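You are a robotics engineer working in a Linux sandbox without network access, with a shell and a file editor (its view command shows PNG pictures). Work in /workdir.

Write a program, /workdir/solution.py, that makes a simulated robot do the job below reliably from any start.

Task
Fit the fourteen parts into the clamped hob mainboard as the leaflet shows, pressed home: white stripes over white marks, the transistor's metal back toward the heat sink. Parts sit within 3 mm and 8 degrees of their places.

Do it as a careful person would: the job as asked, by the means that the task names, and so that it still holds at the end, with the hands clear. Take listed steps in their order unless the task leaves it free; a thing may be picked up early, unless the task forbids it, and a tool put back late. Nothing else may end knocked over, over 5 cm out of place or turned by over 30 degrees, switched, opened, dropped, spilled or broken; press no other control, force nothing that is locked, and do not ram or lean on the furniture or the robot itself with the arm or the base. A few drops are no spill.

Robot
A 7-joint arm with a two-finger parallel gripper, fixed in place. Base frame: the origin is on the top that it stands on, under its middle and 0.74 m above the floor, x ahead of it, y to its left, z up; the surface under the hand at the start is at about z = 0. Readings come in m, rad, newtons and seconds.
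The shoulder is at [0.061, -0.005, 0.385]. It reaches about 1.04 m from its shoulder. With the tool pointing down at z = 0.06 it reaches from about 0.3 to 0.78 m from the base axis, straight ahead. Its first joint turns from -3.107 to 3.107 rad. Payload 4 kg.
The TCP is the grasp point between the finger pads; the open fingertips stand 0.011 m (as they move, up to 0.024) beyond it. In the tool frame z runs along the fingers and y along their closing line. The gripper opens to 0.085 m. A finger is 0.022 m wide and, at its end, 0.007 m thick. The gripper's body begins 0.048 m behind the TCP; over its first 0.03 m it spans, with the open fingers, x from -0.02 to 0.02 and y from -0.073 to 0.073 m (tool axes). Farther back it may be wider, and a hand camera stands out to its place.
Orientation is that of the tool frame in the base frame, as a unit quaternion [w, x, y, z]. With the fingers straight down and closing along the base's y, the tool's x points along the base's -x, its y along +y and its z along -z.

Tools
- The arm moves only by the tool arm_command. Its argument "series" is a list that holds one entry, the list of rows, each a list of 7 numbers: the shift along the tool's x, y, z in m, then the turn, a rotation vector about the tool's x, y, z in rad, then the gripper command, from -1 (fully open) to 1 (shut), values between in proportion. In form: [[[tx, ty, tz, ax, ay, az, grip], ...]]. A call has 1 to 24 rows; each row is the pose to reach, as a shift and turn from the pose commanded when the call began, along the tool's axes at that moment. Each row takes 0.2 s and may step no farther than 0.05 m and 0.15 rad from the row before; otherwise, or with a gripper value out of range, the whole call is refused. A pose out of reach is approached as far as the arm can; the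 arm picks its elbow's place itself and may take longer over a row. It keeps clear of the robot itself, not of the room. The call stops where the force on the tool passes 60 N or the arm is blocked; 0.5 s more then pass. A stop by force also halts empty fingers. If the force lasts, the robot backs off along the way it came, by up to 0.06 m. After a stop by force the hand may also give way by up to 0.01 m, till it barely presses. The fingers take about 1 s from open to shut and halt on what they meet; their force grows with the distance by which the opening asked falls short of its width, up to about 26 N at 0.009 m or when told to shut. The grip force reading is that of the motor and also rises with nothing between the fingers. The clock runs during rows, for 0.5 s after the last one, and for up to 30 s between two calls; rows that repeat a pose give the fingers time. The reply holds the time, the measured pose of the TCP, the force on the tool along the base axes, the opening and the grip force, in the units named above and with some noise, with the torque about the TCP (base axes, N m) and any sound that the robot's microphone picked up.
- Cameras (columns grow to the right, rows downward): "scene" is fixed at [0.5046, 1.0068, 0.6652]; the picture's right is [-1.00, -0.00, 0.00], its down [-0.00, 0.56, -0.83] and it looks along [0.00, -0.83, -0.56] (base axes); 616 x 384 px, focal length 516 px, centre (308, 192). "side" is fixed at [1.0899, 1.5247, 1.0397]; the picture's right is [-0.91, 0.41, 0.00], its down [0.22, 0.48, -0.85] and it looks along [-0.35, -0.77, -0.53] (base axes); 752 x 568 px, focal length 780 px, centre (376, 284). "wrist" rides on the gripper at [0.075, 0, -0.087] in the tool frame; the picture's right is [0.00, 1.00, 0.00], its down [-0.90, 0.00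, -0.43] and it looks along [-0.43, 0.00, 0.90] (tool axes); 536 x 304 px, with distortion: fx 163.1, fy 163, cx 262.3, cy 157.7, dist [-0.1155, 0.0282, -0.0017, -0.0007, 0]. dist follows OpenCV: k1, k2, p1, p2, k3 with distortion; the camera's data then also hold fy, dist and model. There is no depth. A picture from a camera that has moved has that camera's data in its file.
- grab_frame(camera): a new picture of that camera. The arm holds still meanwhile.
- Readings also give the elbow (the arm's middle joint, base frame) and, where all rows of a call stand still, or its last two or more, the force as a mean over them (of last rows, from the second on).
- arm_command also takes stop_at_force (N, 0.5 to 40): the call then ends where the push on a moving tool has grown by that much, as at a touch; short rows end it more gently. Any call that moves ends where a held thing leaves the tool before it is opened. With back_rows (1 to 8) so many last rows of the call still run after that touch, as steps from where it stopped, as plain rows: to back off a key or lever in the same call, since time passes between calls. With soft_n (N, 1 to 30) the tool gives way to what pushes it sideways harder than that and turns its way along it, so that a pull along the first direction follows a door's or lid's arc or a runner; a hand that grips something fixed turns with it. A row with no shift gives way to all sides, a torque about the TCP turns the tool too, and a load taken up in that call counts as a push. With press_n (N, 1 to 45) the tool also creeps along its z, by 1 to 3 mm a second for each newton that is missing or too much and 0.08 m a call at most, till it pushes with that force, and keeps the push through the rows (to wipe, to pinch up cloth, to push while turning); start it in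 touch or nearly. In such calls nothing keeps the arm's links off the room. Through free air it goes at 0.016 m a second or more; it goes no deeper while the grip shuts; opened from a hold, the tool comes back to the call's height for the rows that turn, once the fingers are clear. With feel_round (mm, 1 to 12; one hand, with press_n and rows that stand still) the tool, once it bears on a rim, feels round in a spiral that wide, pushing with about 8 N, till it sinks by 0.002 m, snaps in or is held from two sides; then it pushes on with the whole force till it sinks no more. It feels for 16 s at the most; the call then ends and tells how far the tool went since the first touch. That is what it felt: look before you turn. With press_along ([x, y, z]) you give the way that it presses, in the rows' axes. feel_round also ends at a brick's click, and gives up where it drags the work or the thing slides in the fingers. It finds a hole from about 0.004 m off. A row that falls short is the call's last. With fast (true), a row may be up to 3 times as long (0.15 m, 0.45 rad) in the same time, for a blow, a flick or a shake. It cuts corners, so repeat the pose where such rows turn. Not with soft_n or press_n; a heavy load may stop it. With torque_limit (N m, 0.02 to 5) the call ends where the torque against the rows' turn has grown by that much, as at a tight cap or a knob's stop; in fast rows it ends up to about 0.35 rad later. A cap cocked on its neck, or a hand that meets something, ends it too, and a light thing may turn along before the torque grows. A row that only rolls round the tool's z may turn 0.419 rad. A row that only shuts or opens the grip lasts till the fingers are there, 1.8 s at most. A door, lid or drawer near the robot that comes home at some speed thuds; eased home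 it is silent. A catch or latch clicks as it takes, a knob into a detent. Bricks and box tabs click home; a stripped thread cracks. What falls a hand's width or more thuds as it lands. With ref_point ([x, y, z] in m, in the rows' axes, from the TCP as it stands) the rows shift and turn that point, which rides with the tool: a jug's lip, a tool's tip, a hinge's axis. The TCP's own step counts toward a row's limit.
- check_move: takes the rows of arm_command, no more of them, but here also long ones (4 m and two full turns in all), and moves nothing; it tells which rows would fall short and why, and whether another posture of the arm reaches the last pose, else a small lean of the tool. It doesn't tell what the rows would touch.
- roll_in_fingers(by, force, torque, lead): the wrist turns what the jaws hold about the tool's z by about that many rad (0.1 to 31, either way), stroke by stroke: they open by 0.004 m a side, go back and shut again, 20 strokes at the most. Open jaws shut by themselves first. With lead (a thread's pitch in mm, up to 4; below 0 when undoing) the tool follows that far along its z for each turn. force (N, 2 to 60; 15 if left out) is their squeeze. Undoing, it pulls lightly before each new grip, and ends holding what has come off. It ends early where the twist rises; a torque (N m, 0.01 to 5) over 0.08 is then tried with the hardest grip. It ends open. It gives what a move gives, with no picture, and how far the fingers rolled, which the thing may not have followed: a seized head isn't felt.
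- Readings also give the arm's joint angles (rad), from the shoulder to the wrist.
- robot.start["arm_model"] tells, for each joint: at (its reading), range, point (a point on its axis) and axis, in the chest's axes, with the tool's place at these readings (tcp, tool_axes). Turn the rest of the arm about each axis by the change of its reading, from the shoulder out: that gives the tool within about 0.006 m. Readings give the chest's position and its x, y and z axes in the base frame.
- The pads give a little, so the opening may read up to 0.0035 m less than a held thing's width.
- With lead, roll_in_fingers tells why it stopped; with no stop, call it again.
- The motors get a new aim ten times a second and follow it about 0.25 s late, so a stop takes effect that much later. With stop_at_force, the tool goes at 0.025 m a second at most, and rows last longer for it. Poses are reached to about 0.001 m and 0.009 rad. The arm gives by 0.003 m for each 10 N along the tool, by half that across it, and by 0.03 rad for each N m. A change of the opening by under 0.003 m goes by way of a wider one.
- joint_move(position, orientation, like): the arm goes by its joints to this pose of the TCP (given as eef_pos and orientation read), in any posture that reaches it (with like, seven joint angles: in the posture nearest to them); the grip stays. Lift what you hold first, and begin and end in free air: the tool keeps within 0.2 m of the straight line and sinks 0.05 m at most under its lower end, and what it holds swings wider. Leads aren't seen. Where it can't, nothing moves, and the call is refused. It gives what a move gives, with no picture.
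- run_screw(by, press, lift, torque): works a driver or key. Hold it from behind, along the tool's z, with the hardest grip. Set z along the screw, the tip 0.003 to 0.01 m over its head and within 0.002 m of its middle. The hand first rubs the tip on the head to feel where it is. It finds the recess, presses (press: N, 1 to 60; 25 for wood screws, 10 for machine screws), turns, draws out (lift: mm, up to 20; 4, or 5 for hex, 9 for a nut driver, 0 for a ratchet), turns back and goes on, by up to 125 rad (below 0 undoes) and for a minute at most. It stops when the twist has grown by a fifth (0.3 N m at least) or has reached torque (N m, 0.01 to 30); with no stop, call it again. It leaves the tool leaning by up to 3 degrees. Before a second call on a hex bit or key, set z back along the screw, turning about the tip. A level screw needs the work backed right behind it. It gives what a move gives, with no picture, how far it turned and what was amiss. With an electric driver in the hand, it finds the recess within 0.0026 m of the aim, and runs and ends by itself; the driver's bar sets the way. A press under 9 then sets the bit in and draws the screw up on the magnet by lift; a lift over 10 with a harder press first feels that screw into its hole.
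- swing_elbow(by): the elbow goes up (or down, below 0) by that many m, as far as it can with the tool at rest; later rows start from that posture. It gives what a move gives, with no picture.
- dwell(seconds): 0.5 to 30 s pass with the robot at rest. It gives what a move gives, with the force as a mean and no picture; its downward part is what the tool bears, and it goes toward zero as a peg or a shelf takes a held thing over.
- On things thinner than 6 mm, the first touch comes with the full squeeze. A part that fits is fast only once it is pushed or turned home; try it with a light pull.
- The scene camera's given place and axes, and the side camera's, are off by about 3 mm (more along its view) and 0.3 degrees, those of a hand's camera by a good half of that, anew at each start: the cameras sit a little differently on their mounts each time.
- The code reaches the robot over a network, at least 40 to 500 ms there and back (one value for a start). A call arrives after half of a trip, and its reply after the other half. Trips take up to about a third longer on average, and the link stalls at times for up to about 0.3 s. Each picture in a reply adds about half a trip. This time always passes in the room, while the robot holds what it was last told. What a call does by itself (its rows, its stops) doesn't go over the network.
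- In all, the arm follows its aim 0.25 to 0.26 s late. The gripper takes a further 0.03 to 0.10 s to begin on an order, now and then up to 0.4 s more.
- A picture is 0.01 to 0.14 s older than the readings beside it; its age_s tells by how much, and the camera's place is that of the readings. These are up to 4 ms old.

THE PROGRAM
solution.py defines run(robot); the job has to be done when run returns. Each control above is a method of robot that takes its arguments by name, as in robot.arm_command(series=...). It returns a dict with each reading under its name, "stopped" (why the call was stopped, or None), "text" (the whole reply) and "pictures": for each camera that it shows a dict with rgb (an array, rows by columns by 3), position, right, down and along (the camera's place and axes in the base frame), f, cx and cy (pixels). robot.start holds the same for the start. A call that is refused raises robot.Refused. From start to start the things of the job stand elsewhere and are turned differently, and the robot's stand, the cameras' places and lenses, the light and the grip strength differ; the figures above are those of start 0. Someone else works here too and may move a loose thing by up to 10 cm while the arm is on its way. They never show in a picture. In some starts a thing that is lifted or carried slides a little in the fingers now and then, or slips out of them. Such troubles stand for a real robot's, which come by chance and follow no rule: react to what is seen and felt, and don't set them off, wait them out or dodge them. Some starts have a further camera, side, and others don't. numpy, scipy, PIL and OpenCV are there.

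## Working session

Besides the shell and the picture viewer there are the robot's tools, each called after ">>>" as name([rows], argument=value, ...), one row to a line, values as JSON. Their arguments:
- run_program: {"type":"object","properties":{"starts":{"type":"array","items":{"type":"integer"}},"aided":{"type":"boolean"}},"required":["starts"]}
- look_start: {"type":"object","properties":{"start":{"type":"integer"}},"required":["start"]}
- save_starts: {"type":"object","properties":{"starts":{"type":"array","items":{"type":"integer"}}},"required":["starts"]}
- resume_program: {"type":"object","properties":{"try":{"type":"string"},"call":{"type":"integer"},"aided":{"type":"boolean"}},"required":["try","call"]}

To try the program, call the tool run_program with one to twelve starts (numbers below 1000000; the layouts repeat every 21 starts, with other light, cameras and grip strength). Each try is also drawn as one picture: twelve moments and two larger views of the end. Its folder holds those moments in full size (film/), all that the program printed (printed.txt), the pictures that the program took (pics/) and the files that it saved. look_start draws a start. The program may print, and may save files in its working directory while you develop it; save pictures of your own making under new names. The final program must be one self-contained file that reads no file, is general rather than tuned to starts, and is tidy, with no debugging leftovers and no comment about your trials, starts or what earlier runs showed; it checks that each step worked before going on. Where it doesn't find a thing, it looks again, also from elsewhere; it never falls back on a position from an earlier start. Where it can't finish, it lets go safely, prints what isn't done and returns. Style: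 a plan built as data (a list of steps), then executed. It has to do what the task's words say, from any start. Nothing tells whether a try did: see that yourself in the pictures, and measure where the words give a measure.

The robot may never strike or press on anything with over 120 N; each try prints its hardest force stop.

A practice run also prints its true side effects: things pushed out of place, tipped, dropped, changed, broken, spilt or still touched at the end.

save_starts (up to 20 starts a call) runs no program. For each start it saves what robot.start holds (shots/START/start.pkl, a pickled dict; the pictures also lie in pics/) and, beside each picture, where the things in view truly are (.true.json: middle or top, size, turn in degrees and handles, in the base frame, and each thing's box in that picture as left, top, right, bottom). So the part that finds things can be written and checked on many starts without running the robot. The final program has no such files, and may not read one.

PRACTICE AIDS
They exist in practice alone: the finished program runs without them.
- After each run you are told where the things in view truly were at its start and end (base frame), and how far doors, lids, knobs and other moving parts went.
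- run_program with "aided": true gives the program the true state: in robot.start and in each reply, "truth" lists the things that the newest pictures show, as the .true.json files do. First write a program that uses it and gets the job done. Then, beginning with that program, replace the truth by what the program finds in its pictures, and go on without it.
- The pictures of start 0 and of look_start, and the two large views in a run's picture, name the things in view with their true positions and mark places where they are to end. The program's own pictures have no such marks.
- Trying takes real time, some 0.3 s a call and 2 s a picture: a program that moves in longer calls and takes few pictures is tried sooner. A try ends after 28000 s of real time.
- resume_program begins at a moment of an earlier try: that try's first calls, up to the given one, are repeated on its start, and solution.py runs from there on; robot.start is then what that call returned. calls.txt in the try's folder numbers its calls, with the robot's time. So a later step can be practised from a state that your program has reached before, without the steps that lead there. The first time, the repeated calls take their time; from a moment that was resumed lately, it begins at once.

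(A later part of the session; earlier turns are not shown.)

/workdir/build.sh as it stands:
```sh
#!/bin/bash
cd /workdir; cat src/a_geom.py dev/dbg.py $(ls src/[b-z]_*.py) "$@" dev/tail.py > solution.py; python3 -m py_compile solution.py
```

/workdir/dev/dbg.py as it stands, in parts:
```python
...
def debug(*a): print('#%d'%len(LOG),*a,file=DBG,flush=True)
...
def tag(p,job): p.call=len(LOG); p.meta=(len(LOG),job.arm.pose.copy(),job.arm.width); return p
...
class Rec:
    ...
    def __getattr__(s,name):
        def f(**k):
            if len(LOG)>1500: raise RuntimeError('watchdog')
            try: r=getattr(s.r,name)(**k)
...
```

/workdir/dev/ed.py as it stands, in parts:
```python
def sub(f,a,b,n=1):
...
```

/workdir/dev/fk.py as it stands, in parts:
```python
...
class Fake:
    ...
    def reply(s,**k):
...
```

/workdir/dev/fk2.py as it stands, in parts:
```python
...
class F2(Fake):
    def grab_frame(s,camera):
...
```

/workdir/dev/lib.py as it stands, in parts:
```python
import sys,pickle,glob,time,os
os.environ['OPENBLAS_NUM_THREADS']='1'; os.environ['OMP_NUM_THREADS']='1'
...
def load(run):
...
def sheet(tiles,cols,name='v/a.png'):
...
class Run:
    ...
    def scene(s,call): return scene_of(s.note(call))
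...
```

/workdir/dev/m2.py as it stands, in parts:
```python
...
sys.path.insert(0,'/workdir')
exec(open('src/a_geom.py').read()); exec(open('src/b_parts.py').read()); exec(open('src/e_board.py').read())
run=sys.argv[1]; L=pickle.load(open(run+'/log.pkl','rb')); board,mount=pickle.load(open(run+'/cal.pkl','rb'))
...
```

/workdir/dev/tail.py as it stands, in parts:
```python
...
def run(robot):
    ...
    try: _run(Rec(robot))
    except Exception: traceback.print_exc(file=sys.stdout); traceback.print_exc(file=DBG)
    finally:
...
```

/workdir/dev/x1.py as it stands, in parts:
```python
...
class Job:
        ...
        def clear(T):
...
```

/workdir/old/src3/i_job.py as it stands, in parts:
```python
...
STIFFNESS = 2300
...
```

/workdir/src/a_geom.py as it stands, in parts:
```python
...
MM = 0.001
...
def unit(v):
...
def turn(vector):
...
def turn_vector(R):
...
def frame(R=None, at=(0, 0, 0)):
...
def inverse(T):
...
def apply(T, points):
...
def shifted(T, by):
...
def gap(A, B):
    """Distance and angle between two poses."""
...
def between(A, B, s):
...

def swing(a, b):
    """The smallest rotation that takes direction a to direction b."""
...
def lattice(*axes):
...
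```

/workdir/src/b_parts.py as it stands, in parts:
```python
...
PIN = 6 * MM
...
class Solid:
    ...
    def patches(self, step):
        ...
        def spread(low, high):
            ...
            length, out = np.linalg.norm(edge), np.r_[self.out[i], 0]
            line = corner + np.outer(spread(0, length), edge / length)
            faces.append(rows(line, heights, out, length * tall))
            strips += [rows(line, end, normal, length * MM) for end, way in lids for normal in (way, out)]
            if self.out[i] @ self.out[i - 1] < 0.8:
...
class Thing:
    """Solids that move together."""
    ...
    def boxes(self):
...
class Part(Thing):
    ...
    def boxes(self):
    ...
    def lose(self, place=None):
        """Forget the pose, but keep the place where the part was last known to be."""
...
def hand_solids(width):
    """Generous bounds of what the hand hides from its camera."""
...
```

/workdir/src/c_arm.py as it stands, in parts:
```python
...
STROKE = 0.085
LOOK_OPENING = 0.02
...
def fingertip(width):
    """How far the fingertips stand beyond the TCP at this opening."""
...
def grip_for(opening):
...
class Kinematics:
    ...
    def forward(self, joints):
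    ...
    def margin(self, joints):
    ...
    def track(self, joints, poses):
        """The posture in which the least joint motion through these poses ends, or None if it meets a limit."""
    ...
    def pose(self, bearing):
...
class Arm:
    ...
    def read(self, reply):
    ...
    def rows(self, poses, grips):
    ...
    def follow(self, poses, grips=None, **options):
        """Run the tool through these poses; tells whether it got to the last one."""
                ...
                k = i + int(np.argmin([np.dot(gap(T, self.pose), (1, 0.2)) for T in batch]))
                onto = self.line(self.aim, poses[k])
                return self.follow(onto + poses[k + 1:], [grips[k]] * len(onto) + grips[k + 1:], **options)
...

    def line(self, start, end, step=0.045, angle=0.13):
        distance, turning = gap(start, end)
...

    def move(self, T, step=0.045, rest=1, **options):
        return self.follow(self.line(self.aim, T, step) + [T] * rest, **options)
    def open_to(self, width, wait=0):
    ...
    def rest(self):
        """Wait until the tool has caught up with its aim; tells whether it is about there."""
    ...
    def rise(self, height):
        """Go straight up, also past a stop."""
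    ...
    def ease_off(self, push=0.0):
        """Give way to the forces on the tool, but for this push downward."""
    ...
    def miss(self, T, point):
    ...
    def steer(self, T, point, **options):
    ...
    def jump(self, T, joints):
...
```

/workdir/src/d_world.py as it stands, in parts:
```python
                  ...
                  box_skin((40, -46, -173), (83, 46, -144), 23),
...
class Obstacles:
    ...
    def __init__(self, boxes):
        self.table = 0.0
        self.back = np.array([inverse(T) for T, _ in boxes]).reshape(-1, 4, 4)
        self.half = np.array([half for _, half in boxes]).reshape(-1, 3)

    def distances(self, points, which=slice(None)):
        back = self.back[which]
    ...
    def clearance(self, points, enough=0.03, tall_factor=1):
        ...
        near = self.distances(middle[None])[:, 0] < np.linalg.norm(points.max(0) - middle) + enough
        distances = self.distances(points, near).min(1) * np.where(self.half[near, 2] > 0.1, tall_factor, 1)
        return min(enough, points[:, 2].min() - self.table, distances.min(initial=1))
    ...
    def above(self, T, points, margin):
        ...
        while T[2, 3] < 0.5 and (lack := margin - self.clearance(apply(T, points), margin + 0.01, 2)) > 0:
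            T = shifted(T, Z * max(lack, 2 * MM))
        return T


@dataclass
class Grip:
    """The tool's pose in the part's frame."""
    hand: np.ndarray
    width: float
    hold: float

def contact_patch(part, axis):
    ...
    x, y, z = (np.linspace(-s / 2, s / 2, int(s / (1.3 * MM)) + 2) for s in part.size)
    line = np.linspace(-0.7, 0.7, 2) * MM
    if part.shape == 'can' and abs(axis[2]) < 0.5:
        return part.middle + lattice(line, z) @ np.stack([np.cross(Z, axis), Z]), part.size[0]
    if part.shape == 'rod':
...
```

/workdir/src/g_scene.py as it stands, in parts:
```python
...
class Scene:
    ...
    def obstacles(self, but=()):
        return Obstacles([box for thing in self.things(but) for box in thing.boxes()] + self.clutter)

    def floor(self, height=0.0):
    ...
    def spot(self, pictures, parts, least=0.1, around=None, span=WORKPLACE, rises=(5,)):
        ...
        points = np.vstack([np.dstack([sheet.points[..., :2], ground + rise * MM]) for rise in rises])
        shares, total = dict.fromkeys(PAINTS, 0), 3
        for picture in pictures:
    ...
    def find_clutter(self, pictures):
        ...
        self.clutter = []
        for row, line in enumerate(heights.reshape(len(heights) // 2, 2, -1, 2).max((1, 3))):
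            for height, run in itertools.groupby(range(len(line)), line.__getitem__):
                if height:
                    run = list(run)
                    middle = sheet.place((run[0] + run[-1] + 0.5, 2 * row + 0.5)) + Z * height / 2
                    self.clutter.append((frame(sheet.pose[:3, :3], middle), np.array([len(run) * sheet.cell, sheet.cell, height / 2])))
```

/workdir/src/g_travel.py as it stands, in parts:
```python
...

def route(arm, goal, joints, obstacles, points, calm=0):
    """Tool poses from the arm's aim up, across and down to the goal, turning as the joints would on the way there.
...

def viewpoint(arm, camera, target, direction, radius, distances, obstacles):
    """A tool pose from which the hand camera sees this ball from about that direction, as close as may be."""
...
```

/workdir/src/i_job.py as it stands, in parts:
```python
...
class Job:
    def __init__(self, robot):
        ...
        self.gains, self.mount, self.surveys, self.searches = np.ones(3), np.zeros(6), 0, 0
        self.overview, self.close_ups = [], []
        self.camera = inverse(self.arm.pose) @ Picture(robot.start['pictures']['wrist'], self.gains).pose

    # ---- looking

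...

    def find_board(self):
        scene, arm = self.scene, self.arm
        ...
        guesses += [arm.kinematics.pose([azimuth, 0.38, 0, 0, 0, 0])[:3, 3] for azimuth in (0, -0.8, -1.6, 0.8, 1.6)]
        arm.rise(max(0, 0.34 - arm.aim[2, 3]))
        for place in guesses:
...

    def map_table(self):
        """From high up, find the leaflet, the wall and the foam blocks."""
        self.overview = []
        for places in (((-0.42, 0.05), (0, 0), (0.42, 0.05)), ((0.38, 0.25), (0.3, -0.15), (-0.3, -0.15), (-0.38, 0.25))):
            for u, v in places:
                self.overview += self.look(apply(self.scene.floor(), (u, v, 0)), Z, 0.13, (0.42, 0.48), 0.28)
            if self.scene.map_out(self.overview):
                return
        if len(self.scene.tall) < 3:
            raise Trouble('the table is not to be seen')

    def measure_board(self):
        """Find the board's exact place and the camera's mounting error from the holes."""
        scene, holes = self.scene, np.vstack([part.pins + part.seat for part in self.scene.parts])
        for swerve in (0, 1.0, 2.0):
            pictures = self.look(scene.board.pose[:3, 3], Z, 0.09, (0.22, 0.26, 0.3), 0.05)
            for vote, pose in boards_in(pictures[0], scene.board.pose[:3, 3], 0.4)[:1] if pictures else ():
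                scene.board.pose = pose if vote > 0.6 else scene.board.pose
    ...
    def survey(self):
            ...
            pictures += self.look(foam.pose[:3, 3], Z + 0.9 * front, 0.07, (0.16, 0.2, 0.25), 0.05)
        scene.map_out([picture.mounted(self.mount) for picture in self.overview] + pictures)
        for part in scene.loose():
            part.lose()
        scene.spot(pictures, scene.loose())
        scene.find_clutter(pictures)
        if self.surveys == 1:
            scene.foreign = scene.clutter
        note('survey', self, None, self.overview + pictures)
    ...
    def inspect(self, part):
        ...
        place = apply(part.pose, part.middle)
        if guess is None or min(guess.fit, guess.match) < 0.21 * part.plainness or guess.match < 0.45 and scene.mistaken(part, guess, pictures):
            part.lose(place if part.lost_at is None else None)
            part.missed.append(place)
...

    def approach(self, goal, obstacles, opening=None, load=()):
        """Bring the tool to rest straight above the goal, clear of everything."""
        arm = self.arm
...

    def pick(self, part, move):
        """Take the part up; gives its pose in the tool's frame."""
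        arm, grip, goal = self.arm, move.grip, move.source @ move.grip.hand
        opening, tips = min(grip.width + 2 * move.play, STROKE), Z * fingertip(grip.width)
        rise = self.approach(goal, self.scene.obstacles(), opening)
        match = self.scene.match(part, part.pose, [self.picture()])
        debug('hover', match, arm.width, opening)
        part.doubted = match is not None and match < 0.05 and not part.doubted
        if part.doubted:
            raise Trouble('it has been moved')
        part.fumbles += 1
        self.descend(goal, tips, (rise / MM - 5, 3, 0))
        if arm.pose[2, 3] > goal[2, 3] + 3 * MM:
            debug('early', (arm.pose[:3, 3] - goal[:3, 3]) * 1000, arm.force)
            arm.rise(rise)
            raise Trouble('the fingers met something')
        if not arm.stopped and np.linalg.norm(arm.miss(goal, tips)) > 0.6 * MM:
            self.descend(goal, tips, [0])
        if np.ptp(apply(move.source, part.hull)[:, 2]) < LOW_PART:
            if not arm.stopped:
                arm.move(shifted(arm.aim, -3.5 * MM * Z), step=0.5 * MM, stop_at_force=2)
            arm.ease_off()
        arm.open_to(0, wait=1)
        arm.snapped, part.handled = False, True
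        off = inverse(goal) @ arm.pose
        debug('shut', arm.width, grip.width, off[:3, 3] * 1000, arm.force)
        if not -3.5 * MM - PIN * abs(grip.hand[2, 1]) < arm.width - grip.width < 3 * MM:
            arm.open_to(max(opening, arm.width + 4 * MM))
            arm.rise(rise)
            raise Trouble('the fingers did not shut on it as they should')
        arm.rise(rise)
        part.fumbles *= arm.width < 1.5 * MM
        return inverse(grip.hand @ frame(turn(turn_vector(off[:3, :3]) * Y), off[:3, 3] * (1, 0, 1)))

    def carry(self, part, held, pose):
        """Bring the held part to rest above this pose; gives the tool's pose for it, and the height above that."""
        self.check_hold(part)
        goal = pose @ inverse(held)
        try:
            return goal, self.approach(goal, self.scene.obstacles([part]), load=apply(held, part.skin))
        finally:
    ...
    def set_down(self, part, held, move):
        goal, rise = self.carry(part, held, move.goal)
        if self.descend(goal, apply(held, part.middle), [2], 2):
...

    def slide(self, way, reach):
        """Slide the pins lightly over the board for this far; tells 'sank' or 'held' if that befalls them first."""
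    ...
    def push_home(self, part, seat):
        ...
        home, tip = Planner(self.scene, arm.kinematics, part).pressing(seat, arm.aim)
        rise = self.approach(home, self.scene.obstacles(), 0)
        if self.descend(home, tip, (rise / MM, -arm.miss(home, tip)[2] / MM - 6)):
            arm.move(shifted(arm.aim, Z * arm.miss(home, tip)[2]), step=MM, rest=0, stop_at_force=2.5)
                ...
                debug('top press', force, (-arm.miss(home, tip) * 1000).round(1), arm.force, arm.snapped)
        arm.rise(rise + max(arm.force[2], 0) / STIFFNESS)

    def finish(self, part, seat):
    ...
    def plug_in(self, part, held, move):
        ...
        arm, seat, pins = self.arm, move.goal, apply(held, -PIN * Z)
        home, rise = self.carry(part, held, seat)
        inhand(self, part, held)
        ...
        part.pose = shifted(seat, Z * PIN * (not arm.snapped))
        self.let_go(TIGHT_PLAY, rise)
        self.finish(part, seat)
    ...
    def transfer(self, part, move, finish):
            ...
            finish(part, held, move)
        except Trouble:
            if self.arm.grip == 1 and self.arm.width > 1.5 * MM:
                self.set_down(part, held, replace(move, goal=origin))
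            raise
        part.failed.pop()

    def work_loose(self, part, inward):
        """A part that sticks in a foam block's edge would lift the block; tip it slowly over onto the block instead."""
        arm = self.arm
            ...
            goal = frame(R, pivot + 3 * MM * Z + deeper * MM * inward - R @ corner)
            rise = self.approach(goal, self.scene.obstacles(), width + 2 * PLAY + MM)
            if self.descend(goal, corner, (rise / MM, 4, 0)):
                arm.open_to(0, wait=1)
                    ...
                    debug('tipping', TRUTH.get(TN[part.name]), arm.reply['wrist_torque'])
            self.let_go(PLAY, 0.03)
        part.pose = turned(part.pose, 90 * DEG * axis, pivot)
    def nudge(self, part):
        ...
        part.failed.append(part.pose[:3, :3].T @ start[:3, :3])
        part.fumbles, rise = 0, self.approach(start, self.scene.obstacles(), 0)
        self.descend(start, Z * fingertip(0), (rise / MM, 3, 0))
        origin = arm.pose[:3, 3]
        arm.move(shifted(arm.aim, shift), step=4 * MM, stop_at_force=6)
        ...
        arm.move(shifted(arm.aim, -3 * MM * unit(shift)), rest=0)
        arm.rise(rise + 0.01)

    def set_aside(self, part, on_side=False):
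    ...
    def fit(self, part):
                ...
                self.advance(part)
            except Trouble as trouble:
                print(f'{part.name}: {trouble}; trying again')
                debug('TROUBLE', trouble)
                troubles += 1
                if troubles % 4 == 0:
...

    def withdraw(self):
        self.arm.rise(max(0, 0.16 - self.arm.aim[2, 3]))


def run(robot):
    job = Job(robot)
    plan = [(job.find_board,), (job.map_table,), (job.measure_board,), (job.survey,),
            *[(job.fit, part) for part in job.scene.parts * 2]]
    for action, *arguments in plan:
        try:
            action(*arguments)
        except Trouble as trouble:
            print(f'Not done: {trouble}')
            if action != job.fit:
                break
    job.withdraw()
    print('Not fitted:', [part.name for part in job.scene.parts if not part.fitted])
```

```bash
cd /workdir; cat > /tmp/e7.py <<'E'
exec(open('/workdir/dev/ed.py').read())
f='src/d_world.py'
sub(f,'''        self.table = 0.0
''','''        self.table, self.front = 0.0, 0 * X
''')
sub(f,'''        self.half = np.array([half for _, half in boxes]).reshape(-1, 3)
''','''        self.half = np.array([half for _, half in boxes]).reshape(-1, 3)
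        self.tall = self.half[:, 2] > 0.1
''')
sub(f,"np.where(self.half[near, 2] > 0.1, tall_factor, 1)","np.where(self.tall[near], tall_factor, 1)")
sub(f,'''            T = shifted(T, Z * max(lack, 2 * MM))
        return T
''','''            T = shifted(T, Z * max(lack, 2 * MM))
        return T

    def way_round(self, T, points, margin):
        """How far the pose must go toward the table's front for these points to have this much room by tall things."""
        offset, points = 0.0, apply(T, points)
        while offset < 0.3 and (lack := margin - self.distances(points + offset * self.front, self.tall).min()) > 0:
            offset += max(lack, 2 * MM)
        return offset
''')
f='src/g_travel.py'
between(f,'def route(','def viewpoint(','''def with_margins(path):
    """The poses of a path, each with the room that it should have: little at the ends, and more on the way."""
    return [(T, min(0.035, 0.009 + 0.4 * PATH_STEP * min(i, len(path) - 1 - i))) for i, T in enumerate(path)]


def envelope(offsets):
    """These offsets of a path's poses, with their peaks made broad and their slopes gentle."""
    apart = np.abs(np.subtract.outer(*[np.arange(len(offsets))] * 2))
    return (np.array(offsets) - PATH_STEP * np.maximum(apart - 2, 0)).max(1)


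def sweep(arm, goal, joints, calm):
    """Tool poses from the arm's aim to the goal, turning as the joints would on the way there.

    In a calm sweep the tool stands upright and at an easy reach for most of the way."""
    kinematics = arm.kinematics
    start, end = kinematics.bearing(arm.aim), kinematics.bearing(goal)

    def attitude(share):
        T = kinematics.forward(arm.joints + share * (joints - arm.joints))[0]
        return turn(-kinematics.bearing(T)[0] * Z) @ T[:3, :3]

    first, last = (turn_vector(attitude(share).T @ turn(-bearing[0] * Z) @ T[:3, :3])
                   for share, bearing, T in ((0, start, arm.aim), (1, end, goal)))
    length, path = max(gap(arm.aim, goal)[0], 0.2 * np.abs(joints - arm.joints).max()) + 0.3 * calm, []
    for share in np.linspace(0, 1, 3 + int(length / PATH_STEP)):
        bearing = start + share * (end - start)
        T = kinematics.pose(bearing)
        T[:3, :3] = turn(bearing[0] * Z) @ attitude(share) @ turn(first + share * (last - first))
        bearing, weight = kinematics.bearing(T), calm * min(1, 4 * share, 4 - 4 * share)
        bearing[1] += weight * (np.clip(bearing[1], 0.38, 0.62) - bearing[1])
        bearing[3:5] *= 1 - weight
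        path.append(kinematics.pose(bearing))
    return path


def route(path, obstacles, points, low=False):
    """The rows that rise from the path's start, and those that lead on along it, with these points of the tool clear.

    A low route goes round tall things instead of over them."""
    start, goal = path[0], path[-1]
    if low:
        offsets = envelope([obstacles.way_round(T, points, margin / 2 + MM) for T, margin in with_margins(path)])
        path = [shifted(T, offset * obstacles.front) for T, offset in zip(path, offsets)]
        path = line(path[0], start, PATH_STEP)[::-1] * int(offsets[0] > 0) + path + line(path[-1], goal, PATH_STEP) * int(offsets[-1] > 0)
    heights = envelope([obstacles.above(T, points, margin)[2, 3] for T, margin in with_margins(path)])
    path = [shifted(T, Z * (height - T[2, 3])) for T, height in zip(path, heights)]
    rising = line(start, path[0], 0.02) + [path[0]] if path[0][2, 3] > start[2, 3] + MM else []
    poses = [path[0]]
    for T, ahead in zip(path[1:], path[2:] + [None]):
        if ahead is None or len(line(poses[-1], ahead, 0.04)) > 1:
            poses += line(poses[-1], T, 0.04)
    if path[-1][2, 3] > goal[2, 3] + MM:
        poses += [path[-1]] * 2 + line(path[-1], goal, 0.012)
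    return rising, poses[1:] + [goal] * 2


def detour(arm, goal, joints, obstacles, points):
    """A pose above the arm's aim, and postures that lead by the joints from there to above the goal."""
    kinematics = arm.kinematics
    for lifts in sorted(lattice(*[(0, 0.04, 0.09, 0.16, 0.26)] * 2), key=sum):
        tops = [obstacles.above(shifted(T, lift * Z), points, 0.03) for T, lift in zip((arm.aim, goal), lifts)]
        first, last = (kinematics.track(posture, line(T, top) * int(top[2, 3] > T[2, 3]))
                       for posture, T, top in zip((arm.joints, joints), (arm.aim, goal), tops))
        if first is not None and last is not None:
            postures = np.linspace(first, last, 4 * int(np.ceil(np.abs(last - first).max() / 0.8 + 0.01)) + 1)
            if all(obstacles.clearance(apply(kinematics.forward(posture)[0], points), 0.03, 2) > 0.022 for posture in postures[1:]):
                return tops[0], postures[4::4]
    return None


def travel(arm, goal, obstacles, opening=None, load=(), onward=()):
    """Take the tool to the goal clear of the obstacles, setting the opening on the way; tells whether it is there."""
    kinematics = arm.kinematics
    openings = [arm.width] if opening is None else np.linspace(arm.width, opening, 4)
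    points = np.vstack([HAND, *map(finger_points, openings), np.reshape(load, (-1, 3))])
    grip = arm.grip if opening is None else grip_for(opening)

    def sound(joints, poses):
        reached = kinematics.track(joints, [*poses, *onward])
        return reached is not None and abs(reached[4]) < 2.4 and abs(reached[2]) < 1.2 and kinematics.margin(reached) > 0.07

    def postures():
        found = [item for item in kinematics.postures(goal) if sound(item[1], [goal])]
        return [joints for _, joints in sorted(found, key=lambda item: np.linalg.norm(item[1] - arm.joints) - 6 * item[0])]

    def take(rising, poses):
        return arm.follow(rising + poses, [arm.grip] * len(rising) + [grip] * len(poses))

    for low, calm, joints in itertools.product((True, False) if len(load) else (False,), (0, 0.6, 1), postures()[:3]):
        rising, poses = route(sweep(arm, goal, joints, calm), obstacles, points, low)
        if max(T[2, 3] for T in poses) < max(arm.aim[2, 3], goal[2, 3], 0.2) + 0.2 and sound(arm.joints, rising + poses):
            debug('travel', calm, len(poses), low, len(load) > 0, round(max(T[2, 3] for T in poses), 3), arm.joints.round(2), joints.round(2))
            if take(rising, poses):
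                return arm.rest()
            debug('SHORT', arm.joints.round(2), arm.stopped)
            if arm.stopped:
                return False
            break
    for joints in postures():
        if plan := detour(arm, goal, joints, obstacles, points):
            debug('DETOUR', len(plan[1]), plan[0][2, 3].round(2), arm.joints.round(2), joints.round(2))
            arm.move(plan[0], step=0.03)
            if all(arm.jump(kinematics.forward(posture)[0], posture) for posture in plan[1]):
                if take(*route(sweep(arm, goal, joints, 0), obstacles, points)):
                    return arm.rest()
            if arm.stopped:
                return False
    debug('NOWAY', len(postures()))
    return False


''')
sub(f,'def with_margins','''PATH_STEP = 0.015


def with_margins''')
f='src/c_arm.py'
between(f,'    def line(self','    def move(','')
sub(f,'self.line(','line(',9)
f='src/a_geom.py'
sub(f,'def swing(','''def line(start, end, step=0.045, angle=0.13):
    """Poses in even steps after the start, up to the end."""
    distance, turning = gap(start, end)
    count = max(1, int(np.ceil(max(distance / step, turning / angle))))
    return [between(start, end, (k + 1) / count) for k in range(count)]


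def swing(''')
sub('src/b_parts.py','''            line = corner + np.outer(spread(0, length), edge / length)
            faces.append(rows(line, heights, out, length * tall))
            strips += [rows(line, end,''','''            foot = corner + np.outer(spread(0, length), edge / length)
            faces.append(rows(foot, heights, out, length * tall))
            strips += [rows(foot, end,''')
f='src/d_world.py'
sub(f,'line = np.linspace(-0.7','strip = np.linspace(-0.7'); sub(f,'lattice(line,','lattice(strip,',2)
f='src/g_scene.py'
sub(f,'''        return Obstacles([box for thing in self.things(but) for box in thing.boxes()] + self.clutter)
''','''        obstacles = Obstacles([box for thing in self.things(but) for box in thing.boxes()] + self.clutter)
        obstacles.front = -self.tall[-1].pose[:3, 1] if self.board.pose is None else -self.board.pose[:3, 1]
        return obstacles
''')
sub(f,'''        for row, line in enumerate(heights.reshape(len(heights) // 2, 2, -1, 2).max((1, 3))):
            for height, run in itertools.groupby(range(len(line)), line.__getitem__):
                if height:
                    run = list(run)
                    middle = sheet.place((run[0] + run[-1] + 0.5, 2 * row + 0.5)) + Z * height / 2
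                    self.clutter.append((frame(sheet.pose[:3, :3], middle), np.array([len(run) * sheet.cell, sheet.cell, height / 2])))''','''        for row, tops in enumerate(heights.reshape(len(heights) // 2, 2, -1, 2).max((1, 3))):
            for height, cells in itertools.groupby(range(len(tops)), tops.__getitem__):
                if height:
                    cells = list(cells)
                    middle = sheet.place((cells[0] + cells[-1] + 0.5, 2 * row + 0.5)) + Z * height / 2
                    self.clutter.append((frame(sheet.pose[:3, :3], middle), np.array([len(cells) * sheet.cell, sheet.cell, height / 2])))''')
sub(f,"shares, total = dict.fromkeys(PAINTS, 0), 3","shares, total = dict.fromkeys(PAINTS, 0), np.full(points.shape[:2], 3, np.float32)")
E
python3 /tmp/e7.py; grep -n "line\b" src/[a-f]*.py src/g_scene.py src/[hi]*.py | grep -v outline; cat src/e_board.py | sed -n 1,135p
```

```text
src/a_geom.py:70:def line(start, end, step=0.045, angle=0.13):
src/c_arm.py:136:                onto = line(self.aim, poses[k])
src/c_arm.py:143:        return self.follow(line(self.aim, T, step) + [T] * rest, **options)


# ---------------------------------------------------------------- pictures and the board

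TABLE_GREEN = np.array([78, 116, 100], np.float32)
PAINTS = {  # colour beside that green, and the spreads of hue and of brightness
    'black': ((27, 27, 26), 0.045, 0.7), 'grey': ((80, 83, 84), 0.02, 0.55), 'white': ((135, 137, 130), 0.02, 0.55),
    'metal': ((80, 83, 77), 0.035, 0.6), 'brown': ((31, 24, 22), 0.04, 0.6), 'yellow': ((144, 123, 30), 0.05, 0.5),
    'copper': ((88, 60, 20), 0.09, 0.5), 'red': ((105, 35, 29), 0.08, 0.5), 'green': ((25, 62, 29), 0.11, 0.6),
    'brass': ((85, 68, 31), 0.07, 0.5), 'purple': ((68, 41, 94), 0.05, 0.5), 'blue': ((32, 54, 110), 0.06, 0.5),
}
BACKDROPS = {
    'table': ((60, 89, 76), 0.012, 0.55), 'pink': ((135, 92, 102), 0.02, 0.45), 'orange': ((142, 104, 42), 0.04, 0.4),
    'slate': ((52, 54, 55), 0.025, 0.6), 'shade': ((44, 34, 36), 0.035, 0.6),
}
STRAY = 0.15


def likeness(colours, paint):
    """How much likelier these colours are under this paint than any colour is; STRAY stands for all that it misses."""
    if paint not in PAINTS | BACKDROPS:
        return np.ones(colours.shape[:-1], np.float32)
    colour, hue, brightness = (PAINTS | BACKDROPS)[paint]
    level = np.maximum(colours @ unit(colour).astype(np.float32), 1)
    spread = hue + 1.2 / level
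    misfit = ((colours ** 2).sum(-1) / level ** 2 - 1) / spread ** 2 + (np.log(level / np.linalg.norm(colour)) / brightness) ** 2
    return STRAY + 0.15 / (spread ** 2 * brightness) / (1 + np.maximum(misfit, 0) / 5) ** 4


def contrast(likely, otherwise):
    return np.tanh(0.3 * np.log(likely / otherwise))


def purities(colours, behind):
    """For each paint, how far these colours may be taken for it rather than for another paint or the backdrop."""
    likely = {paint: likeness(colours, paint) for paint in PAINTS}
    best = np.maximum(np.max(list(likely.values()), 0) / 4, behind)
    return {paint: np.maximum(value - behind, 0) / (value + best) for paint, value in likely.items()}


def white_balance(rgb):
    """The gains that bring the table in this picture to its standard green."""
    pixels = rgb.reshape(-1, 3).astype(np.float32)
    red, green, blue = pixels.T
    greenish = (green > 1.25 * red) & (green < 2 * red) & (green > 0.95 * blue) & (green < 1.5 * blue) & (green > 45)
    return TABLE_GREEN / np.median(pixels[greenish], 0) if greenish.sum() > 2000 else np.ones(3, np.float32)


@functools.lru_cache
def pixel_rays(shape, focal, centre, distortion):
    pixels = np.stack(np.meshgrid(np.arange(shape[1]), np.arange(shape[0])), -1).astype(float)
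    matrix = np.array([[focal[0], 0, centre[0]], [0, focal[1], centre[1]], [0, 0, 1]])
    flat = cv2.undistortPointsIter(pixels.reshape(-1, 1, 2), matrix, np.array(distortion), None, None, (1, 30, 0))
    rays = np.dstack([flat.reshape(*shape, 2), np.ones(shape)])
    return (rays / np.linalg.norm(rays, axis=-1, keepdims=True)).astype(np.float32)


class Picture:
    def __init__(self, data, gains, hand=None):
        self.rgb, self.hand = (data['rgb'] * gains).astype(np.float32), [hand] if hand else []
        axes = Rotation.from_matrix(np.stack([data['right'], data['down'], data['along']], 1)).as_matrix()
        self.given = self.pose = frame(axes, data['position'])
        self.focal, self.centre = (data['f'], data.get('fy', data['f'])), (data['cx'], data['cy'])
        self.distortion = tuple(map(float, data.get('dist', np.zeros(5))))
        self.rays = pixel_rays(self.rgb.shape[:2], self.focal, self.centre, self.distortion)

    def mounted(self, mount):
        """Correct the camera's given place by a shift and a turn in its own axes."""
        self.pose = self.given @ frame(turn(mount[3:]), mount[:3])
        return self

    def pixels(self, x, y, z):
        """The columns and rows of points given in the camera's axes."""
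        ahead = (z > 0) & (x * x + y * y < 7 * z * z)
        x, y = (value / np.where(ahead, z, np.inf) for value in (x, y))
        k1, k2, p1, p2, k3 = self.distortion
        r2 = x * x + y * y
        gain = 1 + r2 * (k1 + r2 * (k2 + r2 * k3)) + 2 * (p1 * y + p2 * x)
        return (np.where(ahead, (x * gain + p2 * r2) * self.focal[0] + self.centre[0], -100),
                (y * gain + p1 * r2) * self.focal[1] + self.centre[1])

    def project(self, points):
        return np.stack(self.pixels(*np.moveaxis(apply(inverse(self.pose), points), -1, 0)), -1)

    def sample(self, points, image=None):
        """The picture's values at a grid of points in the room; not a number where it doesn't show them."""
        pixels = self.project(points).astype(np.float32)
        values = cv2.remap(self.rgb if image is None else image.astype(np.float32), pixels, None, cv2.INTER_LINEAR)
        values[((pixels < 2) | (pixels > np.array(self.rgb.shape[1::-1]) - 3)).any(-1)] = np.nan
        return values

    def render(self, things, window=np.s_[:, :]):
        """The depths and the paints that these things and the hand would show."""
        eye, rays = self.pose[:3, 3], self.rays[window] @ self.pose[:3, :3].T.astype(np.float32)
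        shape, rays = rays.shape[:2], rays.reshape(-1, 3)
        depth, paints = np.full(len(rays), 9, np.float32), np.full(len(rays), 'any', 'U6')
        for thing in [*things, *self.hand]:
            toward = apply(thing.pose, thing.centre) - eye
            reach = toward @ toward - thing.radius ** 2
            near = np.flatnonzero(rays @ toward > (np.sqrt(reach) if reach > 0 else -np.inf))
            if len(near):
                hits = thing.cast(apply(inverse(thing.pose), eye), rays[near] @ thing.pose[:3, :3])
                first = hits.min(0) < depth[near]
                depth[near[first]] = hits.min(0)[first]
                paints[near[first]] = np.array([solid.paint for solid in thing.solids])[hits[:, first].argmin(0)]
        return depth.reshape(shape), paints.reshape(shape)


class Sheet:
    """A grid of cells on the x-y plane of a frame, centred on its origin."""

    def __init__(self, pose, size, cell):
        self.pose, self.cell = pose, cell
        self.count = np.round(np.array(size) / cell).astype(int)
        self.points = self.place(np.stack(np.meshgrid(*map(np.arange, self.count)), -1))

    def local(self, cells):
        return (np.asarray(cells) - (self.count - 1) / 2) * self.cell

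    def place(self, cells):
        return self.local(cells) @ self.pose[:3, :2].T + self.pose[:3, 3]

    def cells(self, local):
        return np.asarray(local)[..., :2] / self.cell + (self.count - 1) / 2

    def peaks(self, votes, apart, count):
        """The highest votes and their cells, this far apart."""
        votes, found = votes.copy(), []
        for _ in range(count):
            _, vote, _, cell = cv2.minMaxLoc(votes)
            found.append((vote, cell))
            cv2.circle(votes, cell, int(apart / self.cell), -1, -1)
        return found

    def rectangles(self, evidence, size, rim, yaws, count=1):
```

```bash
cd /workdir; cat > /tmp/e8.py <<'E'
exec(open('/workdir/dev/ed.py').read())
sub('src/g_scene.py',"-self.tall[-1].pose[:3, 1] if self.board.pose is None else -self.board.pose[:3, 1]","unit(self.tall[-1].pose[:3, 1] * (-1, -1, 0))")
f='src/i_job.py'
sub(f,"        self.overview, self.close_ups = [], []\n","        self.overview, self.close_ups, self.hover = [], [], 0.0\n")
between(f,"    # ---- looking","    def find_board",'''    # ---- getting about

    def bumped(self):
        """Tells whether the hand has met something unknown; it then backs off, and keeps clear of that place."""
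        arm, force = self.arm, np.array(self.arm.reply['force'])
        if np.linalg.norm(force) < 8:
            return False
        x, y, z = arm.pose[:3, 3] + np.cross(force, arm.reply['wrist_torque']) / (force @ force)
        debug('BUMPED', force, x, y, z)
        self.scene.clutter.append((frame(at=(x, y, 0)), np.array([0.015, 0.015, min(z + 0.03, 0.1)])))
        arm.ease_off()
        arm.rise(0.05)
        return True

    def go(self, goal, obstacles, opening=None, load=(), onward=()):
        """Take the tool to the goal, if need be by way of an easy pose high up; tells whether it is there."""
        arm = self.arm
        there = travel(arm, goal, obstacles, opening, load, onward)
        if not there and not arm.stopped and arm.kinematics.postures(goal):
            azimuth, *_, roll = arm.kinematics.bearing(arm.aim)
            easy = max((arm.kinematics.pose([azimuth, 0.42, 0.34, 0, 0, roll + by]) for by in (0, 0.7, -0.7)), key=arm.kinematics.ease)
            debug('REGROUP')
            there = travel(arm, easy, obstacles, None, load) and travel(arm, goal, obstacles, opening, load, onward)
        return not self.bumped() and there

    def approach(self, goal, obstacles, opening=None, load=()):
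        """Bring the tool to rest straight above the goal, clear of everything; gives its height over the goal in mm."""
        arm = self.arm
        points = np.vstack([HAND, finger_points(arm.width if opening is None else opening), np.reshape(load, (-1, 3))])
        hover = obstacles.above(goal, points, 10 * MM)
        self.hover = hover[2, 3]
        if self.hover > 0.4 or not self.go(hover, obstacles, opening, load, [goal]):
            raise Trouble(arm.stopped or 'the arm finds no way there')
        return (self.hover - goal[2, 3]) / MM

    def descend(self, goal, point, heights, force=3):
        """Bring this point of the tool down to these heights over its goal in turn; tells whether nothing was met."""
        for height in heights:
            if not self.arm.steer(shifted(goal, Z * height * MM), point, step=4 * MM, stop_at_force=force):
                return False
        return True

    def ascend(self, beyond=0.0):
        """Go back up to the height of the last approach."""
        self.arm.rise(self.hover + beyond - self.arm.aim[2, 3])

    # ---- looking

    def picture(self, balance=False):
        data = self.robot.grab_frame(camera='wrist')['pictures']['wrist']
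        self.gains = white_balance(data['rgb']) if balance else self.gains
        return tag(Picture(data, self.gains, Thing(hand_solids(self.arm.width), self.arm.pose)).mounted(self.mount), self)

    def look(self, target, direction, radius, distances, cover=0.0, balance=False):
        """A picture of this place in a list, or none; all that is lower than the cover counts as in the way."""
        obstacles = self.scene.obstacles()
        obstacles.table += cover
        goal = viewpoint(self.arm, self.camera, target, unit(direction), radius, distances, obstacles)
        if goal is not None and self.go(goal, obstacles, LOOK_OPENING):
            return [self.picture(balance)]
        debug('NO VIEW' if goal is None else 'NO TRAVEL', target, direction, self.arm.stopped)
        if self.arm.stopped:
            self.arm.rise(0.03)
        return []

''')
sub(f,"        arm.rise(max(0, 0.34 - arm.aim[2, 3]))","        arm.rise(0.34 - arm.aim[2, 3])")
between(f,"    def map_table","    def measure_board",'''    def map_table(self):
        """From high up, find the leaflet, the wall and the foam blocks, and look along the table beyond them."""
        scene, self.overview = self.scene, []

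        def look_over(places):
            for place in places:
                self.overview += self.look(place, Z, 0.13, (0.42, 0.48), 0.05 if self.surveys else 0.28)

        for places in (((-0.42, 0.05), (0, 0), (0.42, 0.05)), ((0.38, 0.25), (0.3, -0.15), (-0.3, -0.15), (-0.38, 0.25))):
            look_over(apply(scene.floor(), (u, v, 0)) for u, v in places)
            if scene.map_out(self.overview):
                break
        if len(scene.tall) < 3:
            raise Trouble('the table is not to be seen')
        look_over(filter(scene.on_table, apply(scene.floor(), [0.58 * X, -0.58 * X])))

''')
sub(f,'''        scene.map_out([picture.mounted(self.mount) for picture in self.overview] + pictures)
''','''        everything = [picture.mounted(self.mount) for picture in self.overview] + pictures
        scene.map_out(everything)
''')
sub(f,"scene.find_clutter(pictures)","scene.find_clutter(everything)")
sub(f,"scene.foreign = scene.clutter","scene.foreign = list(scene.clutter)")
sub(f,'''        if guess is None or min(guess.fit, guess.match) < 0.21 * part.plainness or guess.match < 0.45 and scene.mistaken(part, guess, pictures):
''','''        tracked = part.handled and part.lost_at is None
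        if guess is None or min(guess.fit, guess.match) < 0.21 * part.plainness \\
                or guess.match < 0.45 and not tracked and scene.mistaken(part, guess, pictures):
''')
between(f,"    def approach(self, goal, obstacles, opening=None, load=()):\n        \"\"\"Bring the tool to rest straight above the goal, clear of everything.\"\"\"","    def slide(",'''    def pick(self, part, move):
        """Take the part up; gives its pose in the tool's frame."""
        arm, grip, goal = self.arm, move.grip, move.source @ move.grip.hand
        opening, tips = min(grip.width + 2 * move.play, STROKE), Z * fingertip(grip.width)
        heights, closing = apply(move.source, part.hull)[:, 2], part.pose[:3, :3] @ grip.hand[:3, 1]
        depth = heights.max() - apply(goal, tips)[2]
        entry = shifted(goal, -depth * closing[2] * closing * (1, 1, 0))  # the fingers go in along a tilted part's faces
        height = self.approach(entry, self.scene.obstacles(), opening)
        match = self.scene.match(part, part.pose, [self.picture()])
        debug('hover', match, arm.width, opening)
        part.doubted = match is not None and match < 0.05 and not part.doubted
        if part.doubted:
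            raise Trouble('it has been moved')
        part.fumbles += 1
        slanting = gap(entry, goal)[0] > 2 * MM
        if self.descend(entry, tips, [min(height - 5, depth / MM) if slanting else height - 5]):
            self.descend(goal, tips, (3, 0))
        if arm.pose[2, 3] > goal[2, 3] + 3 * MM:
            debug('early', (arm.pose[:3, 3] - goal[:3, 3]) * 1000, arm.force)
            self.ascend()
            raise Trouble('the fingers met something')
        if not arm.stopped and np.linalg.norm(arm.miss(goal, tips)) > 0.6 * MM:
            self.descend(goal, tips, [0])
        if np.ptp(heights) < LOW_PART:
            if not arm.stopped:
                arm.move(shifted(arm.aim, -3.5 * MM * Z), step=0.5 * MM, stop_at_force=2)
            arm.ease_off()
        arm.open_to(0, wait=1)
        arm.snapped, part.handled = False, True
        off = inverse(goal) @ arm.pose
        debug('shut', arm.width, grip.width, off[:3, 3] * 1000, arm.force)
        if not -3.5 * MM - PIN * abs(grip.hand[2, 1]) < arm.width - grip.width < 3 * MM:
            arm.open_to(max(opening, arm.width + 4 * MM))
            self.ascend()
            raise Trouble('the fingers did not shut on it as they should')
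        self.ascend()
        part.fumbles *= arm.width < 1.5 * MM
        return inverse(grip.hand @ frame(turn(turn_vector(off[:3, :3]) * Y), off[:3, 3] * (1, 0, 1)))

    def carry(self, part, held, pose):
        """Bring the held part to rest above this pose; gives the tool's pose for it."""
        self.check_hold(part)
        goal = pose @ inverse(held)
        try:
            self.approach(goal, self.scene.obstacles([part]), load=apply(held, part.skin))
        finally:
            self.check_hold(part)
        return goal

    def holding(self):
        return self.arm.grip == 1 and self.arm.width > 1.5 * MM and 'left the tool' not in str(self.arm.stopped)

    def check_hold(self, part):
        if not self.holding():
            part.lose(self.arm.pose[:3, 3])
            self.arm.open_to(LOOK_OPENING)
            self.arm.rise(0.02)
            raise Trouble('it slipped out of the fingers')

    def let_go(self, play):
        arm = self.arm
        arm.ease_off(LIGHT_PUSH if arm.snapped else 0.5)
        arm.open_to(min(arm.width + 2 * play + MM, STROKE))
        self.ascend(3 * MM)

    def set_down(self, part, held, move):
        goal = self.carry(part, held, move.goal)
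        if self.descend(goal, apply(held, part.middle), [2], 2):
            self.arm.move(shifted(self.arm.aim, -12 * MM * Z), step=MM, rest=0, stop_at_force=2)
        debug('down', (self.arm.pose[:3, 3] - goal[:3, 3]) * 1000, self.arm.force, self.arm.stopped)
        part.pose = self.arm.pose @ held
        self.let_go(PLAY)

    def lay_down(self, part):
        """Lower the held part onto whatever is under it."""
        arm = self.arm
        self.hover = arm.aim[2, 3]
        arm.move(shifted(arm.aim, -self.hover * Z), step=4 * MM, rest=0, stop_at_force=2)
        part.lose(arm.pose[:3, 3])
        self.let_go(PLAY)

''')
sub(f,'''        rise = self.approach(home, self.scene.obstacles(), 0)
        if self.descend(home, tip, (rise / MM, -arm.miss(home, tip)[2] / MM - 6)):''','''        height = self.approach(home, self.scene.obstacles(), 0)
        if self.descend(home, tip, (height, -arm.miss(home, tip)[2] / MM - 6)):''')
sub(f,"        arm.rise(rise + max(arm.force[2], 0) / STIFFNESS)\n","        self.ascend()\n")
sub(f,"home, rise = self.carry","home = self.carry")
sub(f,'''            arm.ease_off()
            arm.rise(rise)
''','''            arm.ease_off()
            self.ascend(3 * MM)
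''')
sub(f,"self.let_go(TIGHT_PLAY, rise)","self.let_go(TIGHT_PLAY)",2)
sub(f,"goal, rise = self.carry","goal = self.carry")
sub(f,'''        except Trouble:
            if self.arm.grip == 1 and self.arm.width > 1.5 * MM:
                self.set_down(part, held, replace(move, goal=origin))
            raise
''','''        except Trouble:
            if self.holding():
                self.set_down(part, held, replace(move, goal=origin))
            raise
        finally:
            if self.holding():
                self.lay_down(part)
''')
sub(f,'''            rise = self.approach(goal, self.scene.obstacles(), width + 2 * PLAY + MM)
            if self.descend(goal, corner, (rise / MM, 4, 0)):''','''            height = self.approach(goal, self.scene.obstacles(), width + 2 * PLAY + MM)
            if self.descend(goal, corner, (height, 4, 0)):''')
sub(f,"self.let_go(PLAY, 0.03)","self.let_go(PLAY)")
sub(f,'''        part.fumbles, rise = 0, self.approach(start, self.scene.obstacles(), 0)
        self.descend(start, Z * fingertip(0), (rise / MM, 3, 0))
''','''        part.fumbles, height = 0, self.approach(start, self.scene.obstacles(), 0)
        self.descend(start, Z * fingertip(0), (height, 3, 0))
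''')
sub(f,"        arm.rise(rise + 0.01)\n","        self.ascend(0.01)\n")
sub(f,'''            except Trouble as trouble:
                print(f'{part.name}: {trouble}; trying again')
                debug('TROUBLE', trouble)
''','''            except Exception as trouble:
                print(f'{part.name}: {trouble}; trying again')
                debug('TROUBLE', trouble, '' if isinstance(trouble, Trouble) else traceback.format_exc())
''')
between(f,"    def withdraw",None,'''    def withdraw(self):
        self.arm.rise(0.16 - self.arm.aim[2, 3])


def run(robot):
    job = Job(robot)
    parts = job.scene.parts
    plan = [  # each step with what it acts on; a part that resists gets a second turn at the end
        (job.find_board,), (job.map_table,), (job.measure_board,), (job.survey,),
        *[(job.fit, part) for part in parts + parts],
    ]
    for action, *arguments in plan:
        try:
            action(*arguments)
        except Exception as trouble:
            print(f'Not done: {trouble}')
            debug('NOT DONE', trouble, '' if isinstance(trouble, Trouble) else traceback.format_exc())
            if action != job.fit:
                break
    job.withdraw()
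    missing = [part.name for part in parts if not part.fitted]
    print('Not fitted: ' + ', '.join(missing) if missing else 'All fourteen parts are fitted.')
''')
sub('dev/dbg.py',"raise RuntimeError('watchdog')","raise KeyboardInterrupt('watchdog')")
sub('dev/tail.py',"except Exception:","except BaseException:")
E
python3 /tmp/e8.py; grep -n "rise" src/i_job.py; sed -i 's/^import sys,pickle,glob,time,os/import sys,pickle,glob,time,os,traceback/' dev/lib.py; ./build.sh; (time timeout 500 python3 dev/fk.py "[5,16]") 2>&1 | tail -20
```

```text
34:        arm.rise(0.05)
67:        self.arm.rise(self.hover + beyond - self.arm.aim[2, 3])
85:            self.arm.rise(0.03)
93:        arm.rise(0.34 - arm.aim[2, 3])
279:            self.arm.rise(0.02)
517:        self.arm.rise(0.16 - self.arm.aim[2, 3])
5 {'j': 0} rectif:P2F ring c:szF1 relay:szF buzzer:sF1L16 purple:sF1L16 blue c:sF2
16 {'j': 0} rectif:P2F ring c:szF fuse:s2F buzzer:sF1L26 purple:F1 blue c:sF1

real	0m22.350s
user	0m41.871s
sys	0m0.366s
```

```bash
cd /workdir; (time timeout 560 python3 dev/fk.py all) 2>&1 | tail -24; python3 - <<'E'
import pickle,glob,numpy as np
H=[];R=0;N=0
for f in glob.glob('/workdir/v/fk*.pkl'):
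    L=pickle.load(open(f,'rb'))
    H+=[(a[5],a[3],f[-8:]) for a in L if a[0]=='travel' and len(a)>5 and a[4] is True]
    R+=sum(a[0]=='REGROUP' for a in L); N+=sum(a[0]=='DETOUR' for a in L)
print(len(H),np.percentile([h[0] for h in H],[10,50,90,99]),sorted(H)[-8:],sum(not h[1] for h in H),R,N)
E
```

```text
0 {'j': 2} buzzer:sF1 purple:sF1 blue c:sF2
1 {'j': 0} heat s:fusesF ring c:sF1 buzzer:st2F1 purple:sF1 blue c:szF2
2 {'j': 0} relay:FL16 yellow:sFL16 buzzer:sF1L16 purple:sF1L16 blue c:szFL16
3 {'j': 0} heat s:fusesF rectif:F2 buzzer:szF1 purple:sF1 blue c:F1
4 {'j': 0} ring c:sF1 buzzer:sF1L16 purple:sF1L16 blue c:sF2
5 {'j': 0} rectif:P2F ring c:szF1 relay:szF buzzer:sF1L16 purple:sF1L16 blue c:sF2
6 {'j': 9} rectif:F2 ring c:s2F1 relay:F1 fuse:s0F buzzer:sF1 purple:F1 blue c:szF2
7 {'j': 4} rectif:F2 ring c:F2 transf:sFL16 grey c:szFL16 relay:sFL26 yellow:FL16 buzzer:sF1L26 purple:sF1L26 blue c:szszFL26
8 {'j': 0} rectif:F2 buzzer:sF1 purple:F1 blue c:sF2
9 {'j': 0} heat s:s2F rectif:F2 relay:F1 fuse:s-0t2F buzzer:s1t2F1 purple:sF1 blue c:sF2
10 {'j': 0} buzzer:sF1 purple:sF1 blue c:F2
11 {'j': 9} heat s:fusesF rectif:P2F ring c:szF buzzer:sF1 purple:sF1 blue c:F2
12 {'j': 0} ring c:sF2 yellow:F2 buzzer:sF1 purple:F1 blue c:s1t2zF2
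13 {'j': 0} heat s:fusesF rectif:F2 ring c:F1 buzzer:F1 purple:F1
14 {'j': 0} relay:sFL16 buzzer:s2F1L16 purple:F1L16 blue c:szFL16
15 {'j': 0} ring c:F1 relay:F1 yellow:EF buzzer:sF1 purple:sF1 blue c:F1
16 {'j': 0} rectif:P2F ring c:szF fuse:s2F buzzer:sF1L26 purple:F1 blue c:sF1
17 {'j': 0} ring c:sF1 fuse:s1t2F buzzer:sF1 purple:sF1 blue c:szszF
19 {'j': 0} heat s:fusesF transf:F1 grey c:F0 buzzer:sF1 purple:sF1 blue c:szF
20 {'j': 3} fuse:s2F buzzer:sF1 purple:sF1 blue c:F1

real	3m1.728s
user	5m55.478s
sys	0m2.414s
406 [0.0715  0.106   0.126   0.14085] [(np.float64(0.135), True, 'fk14.pkl'), (np.float64(0.137), True, '/fk1.pkl'), (np.float64(0.138), True, 'fk17.pkl'), (np.float64(0.141), True, '/fk9.pkl'), (np.float64(0.142), True, 'fk19.pkl'), (np.float64(0.144), True, 'fk10.pkl'), (np.float64(0.15), True, 'fk11.pkl'), (np.float64(0.16), True, 'fk17.pkl')] 0 0 7
```

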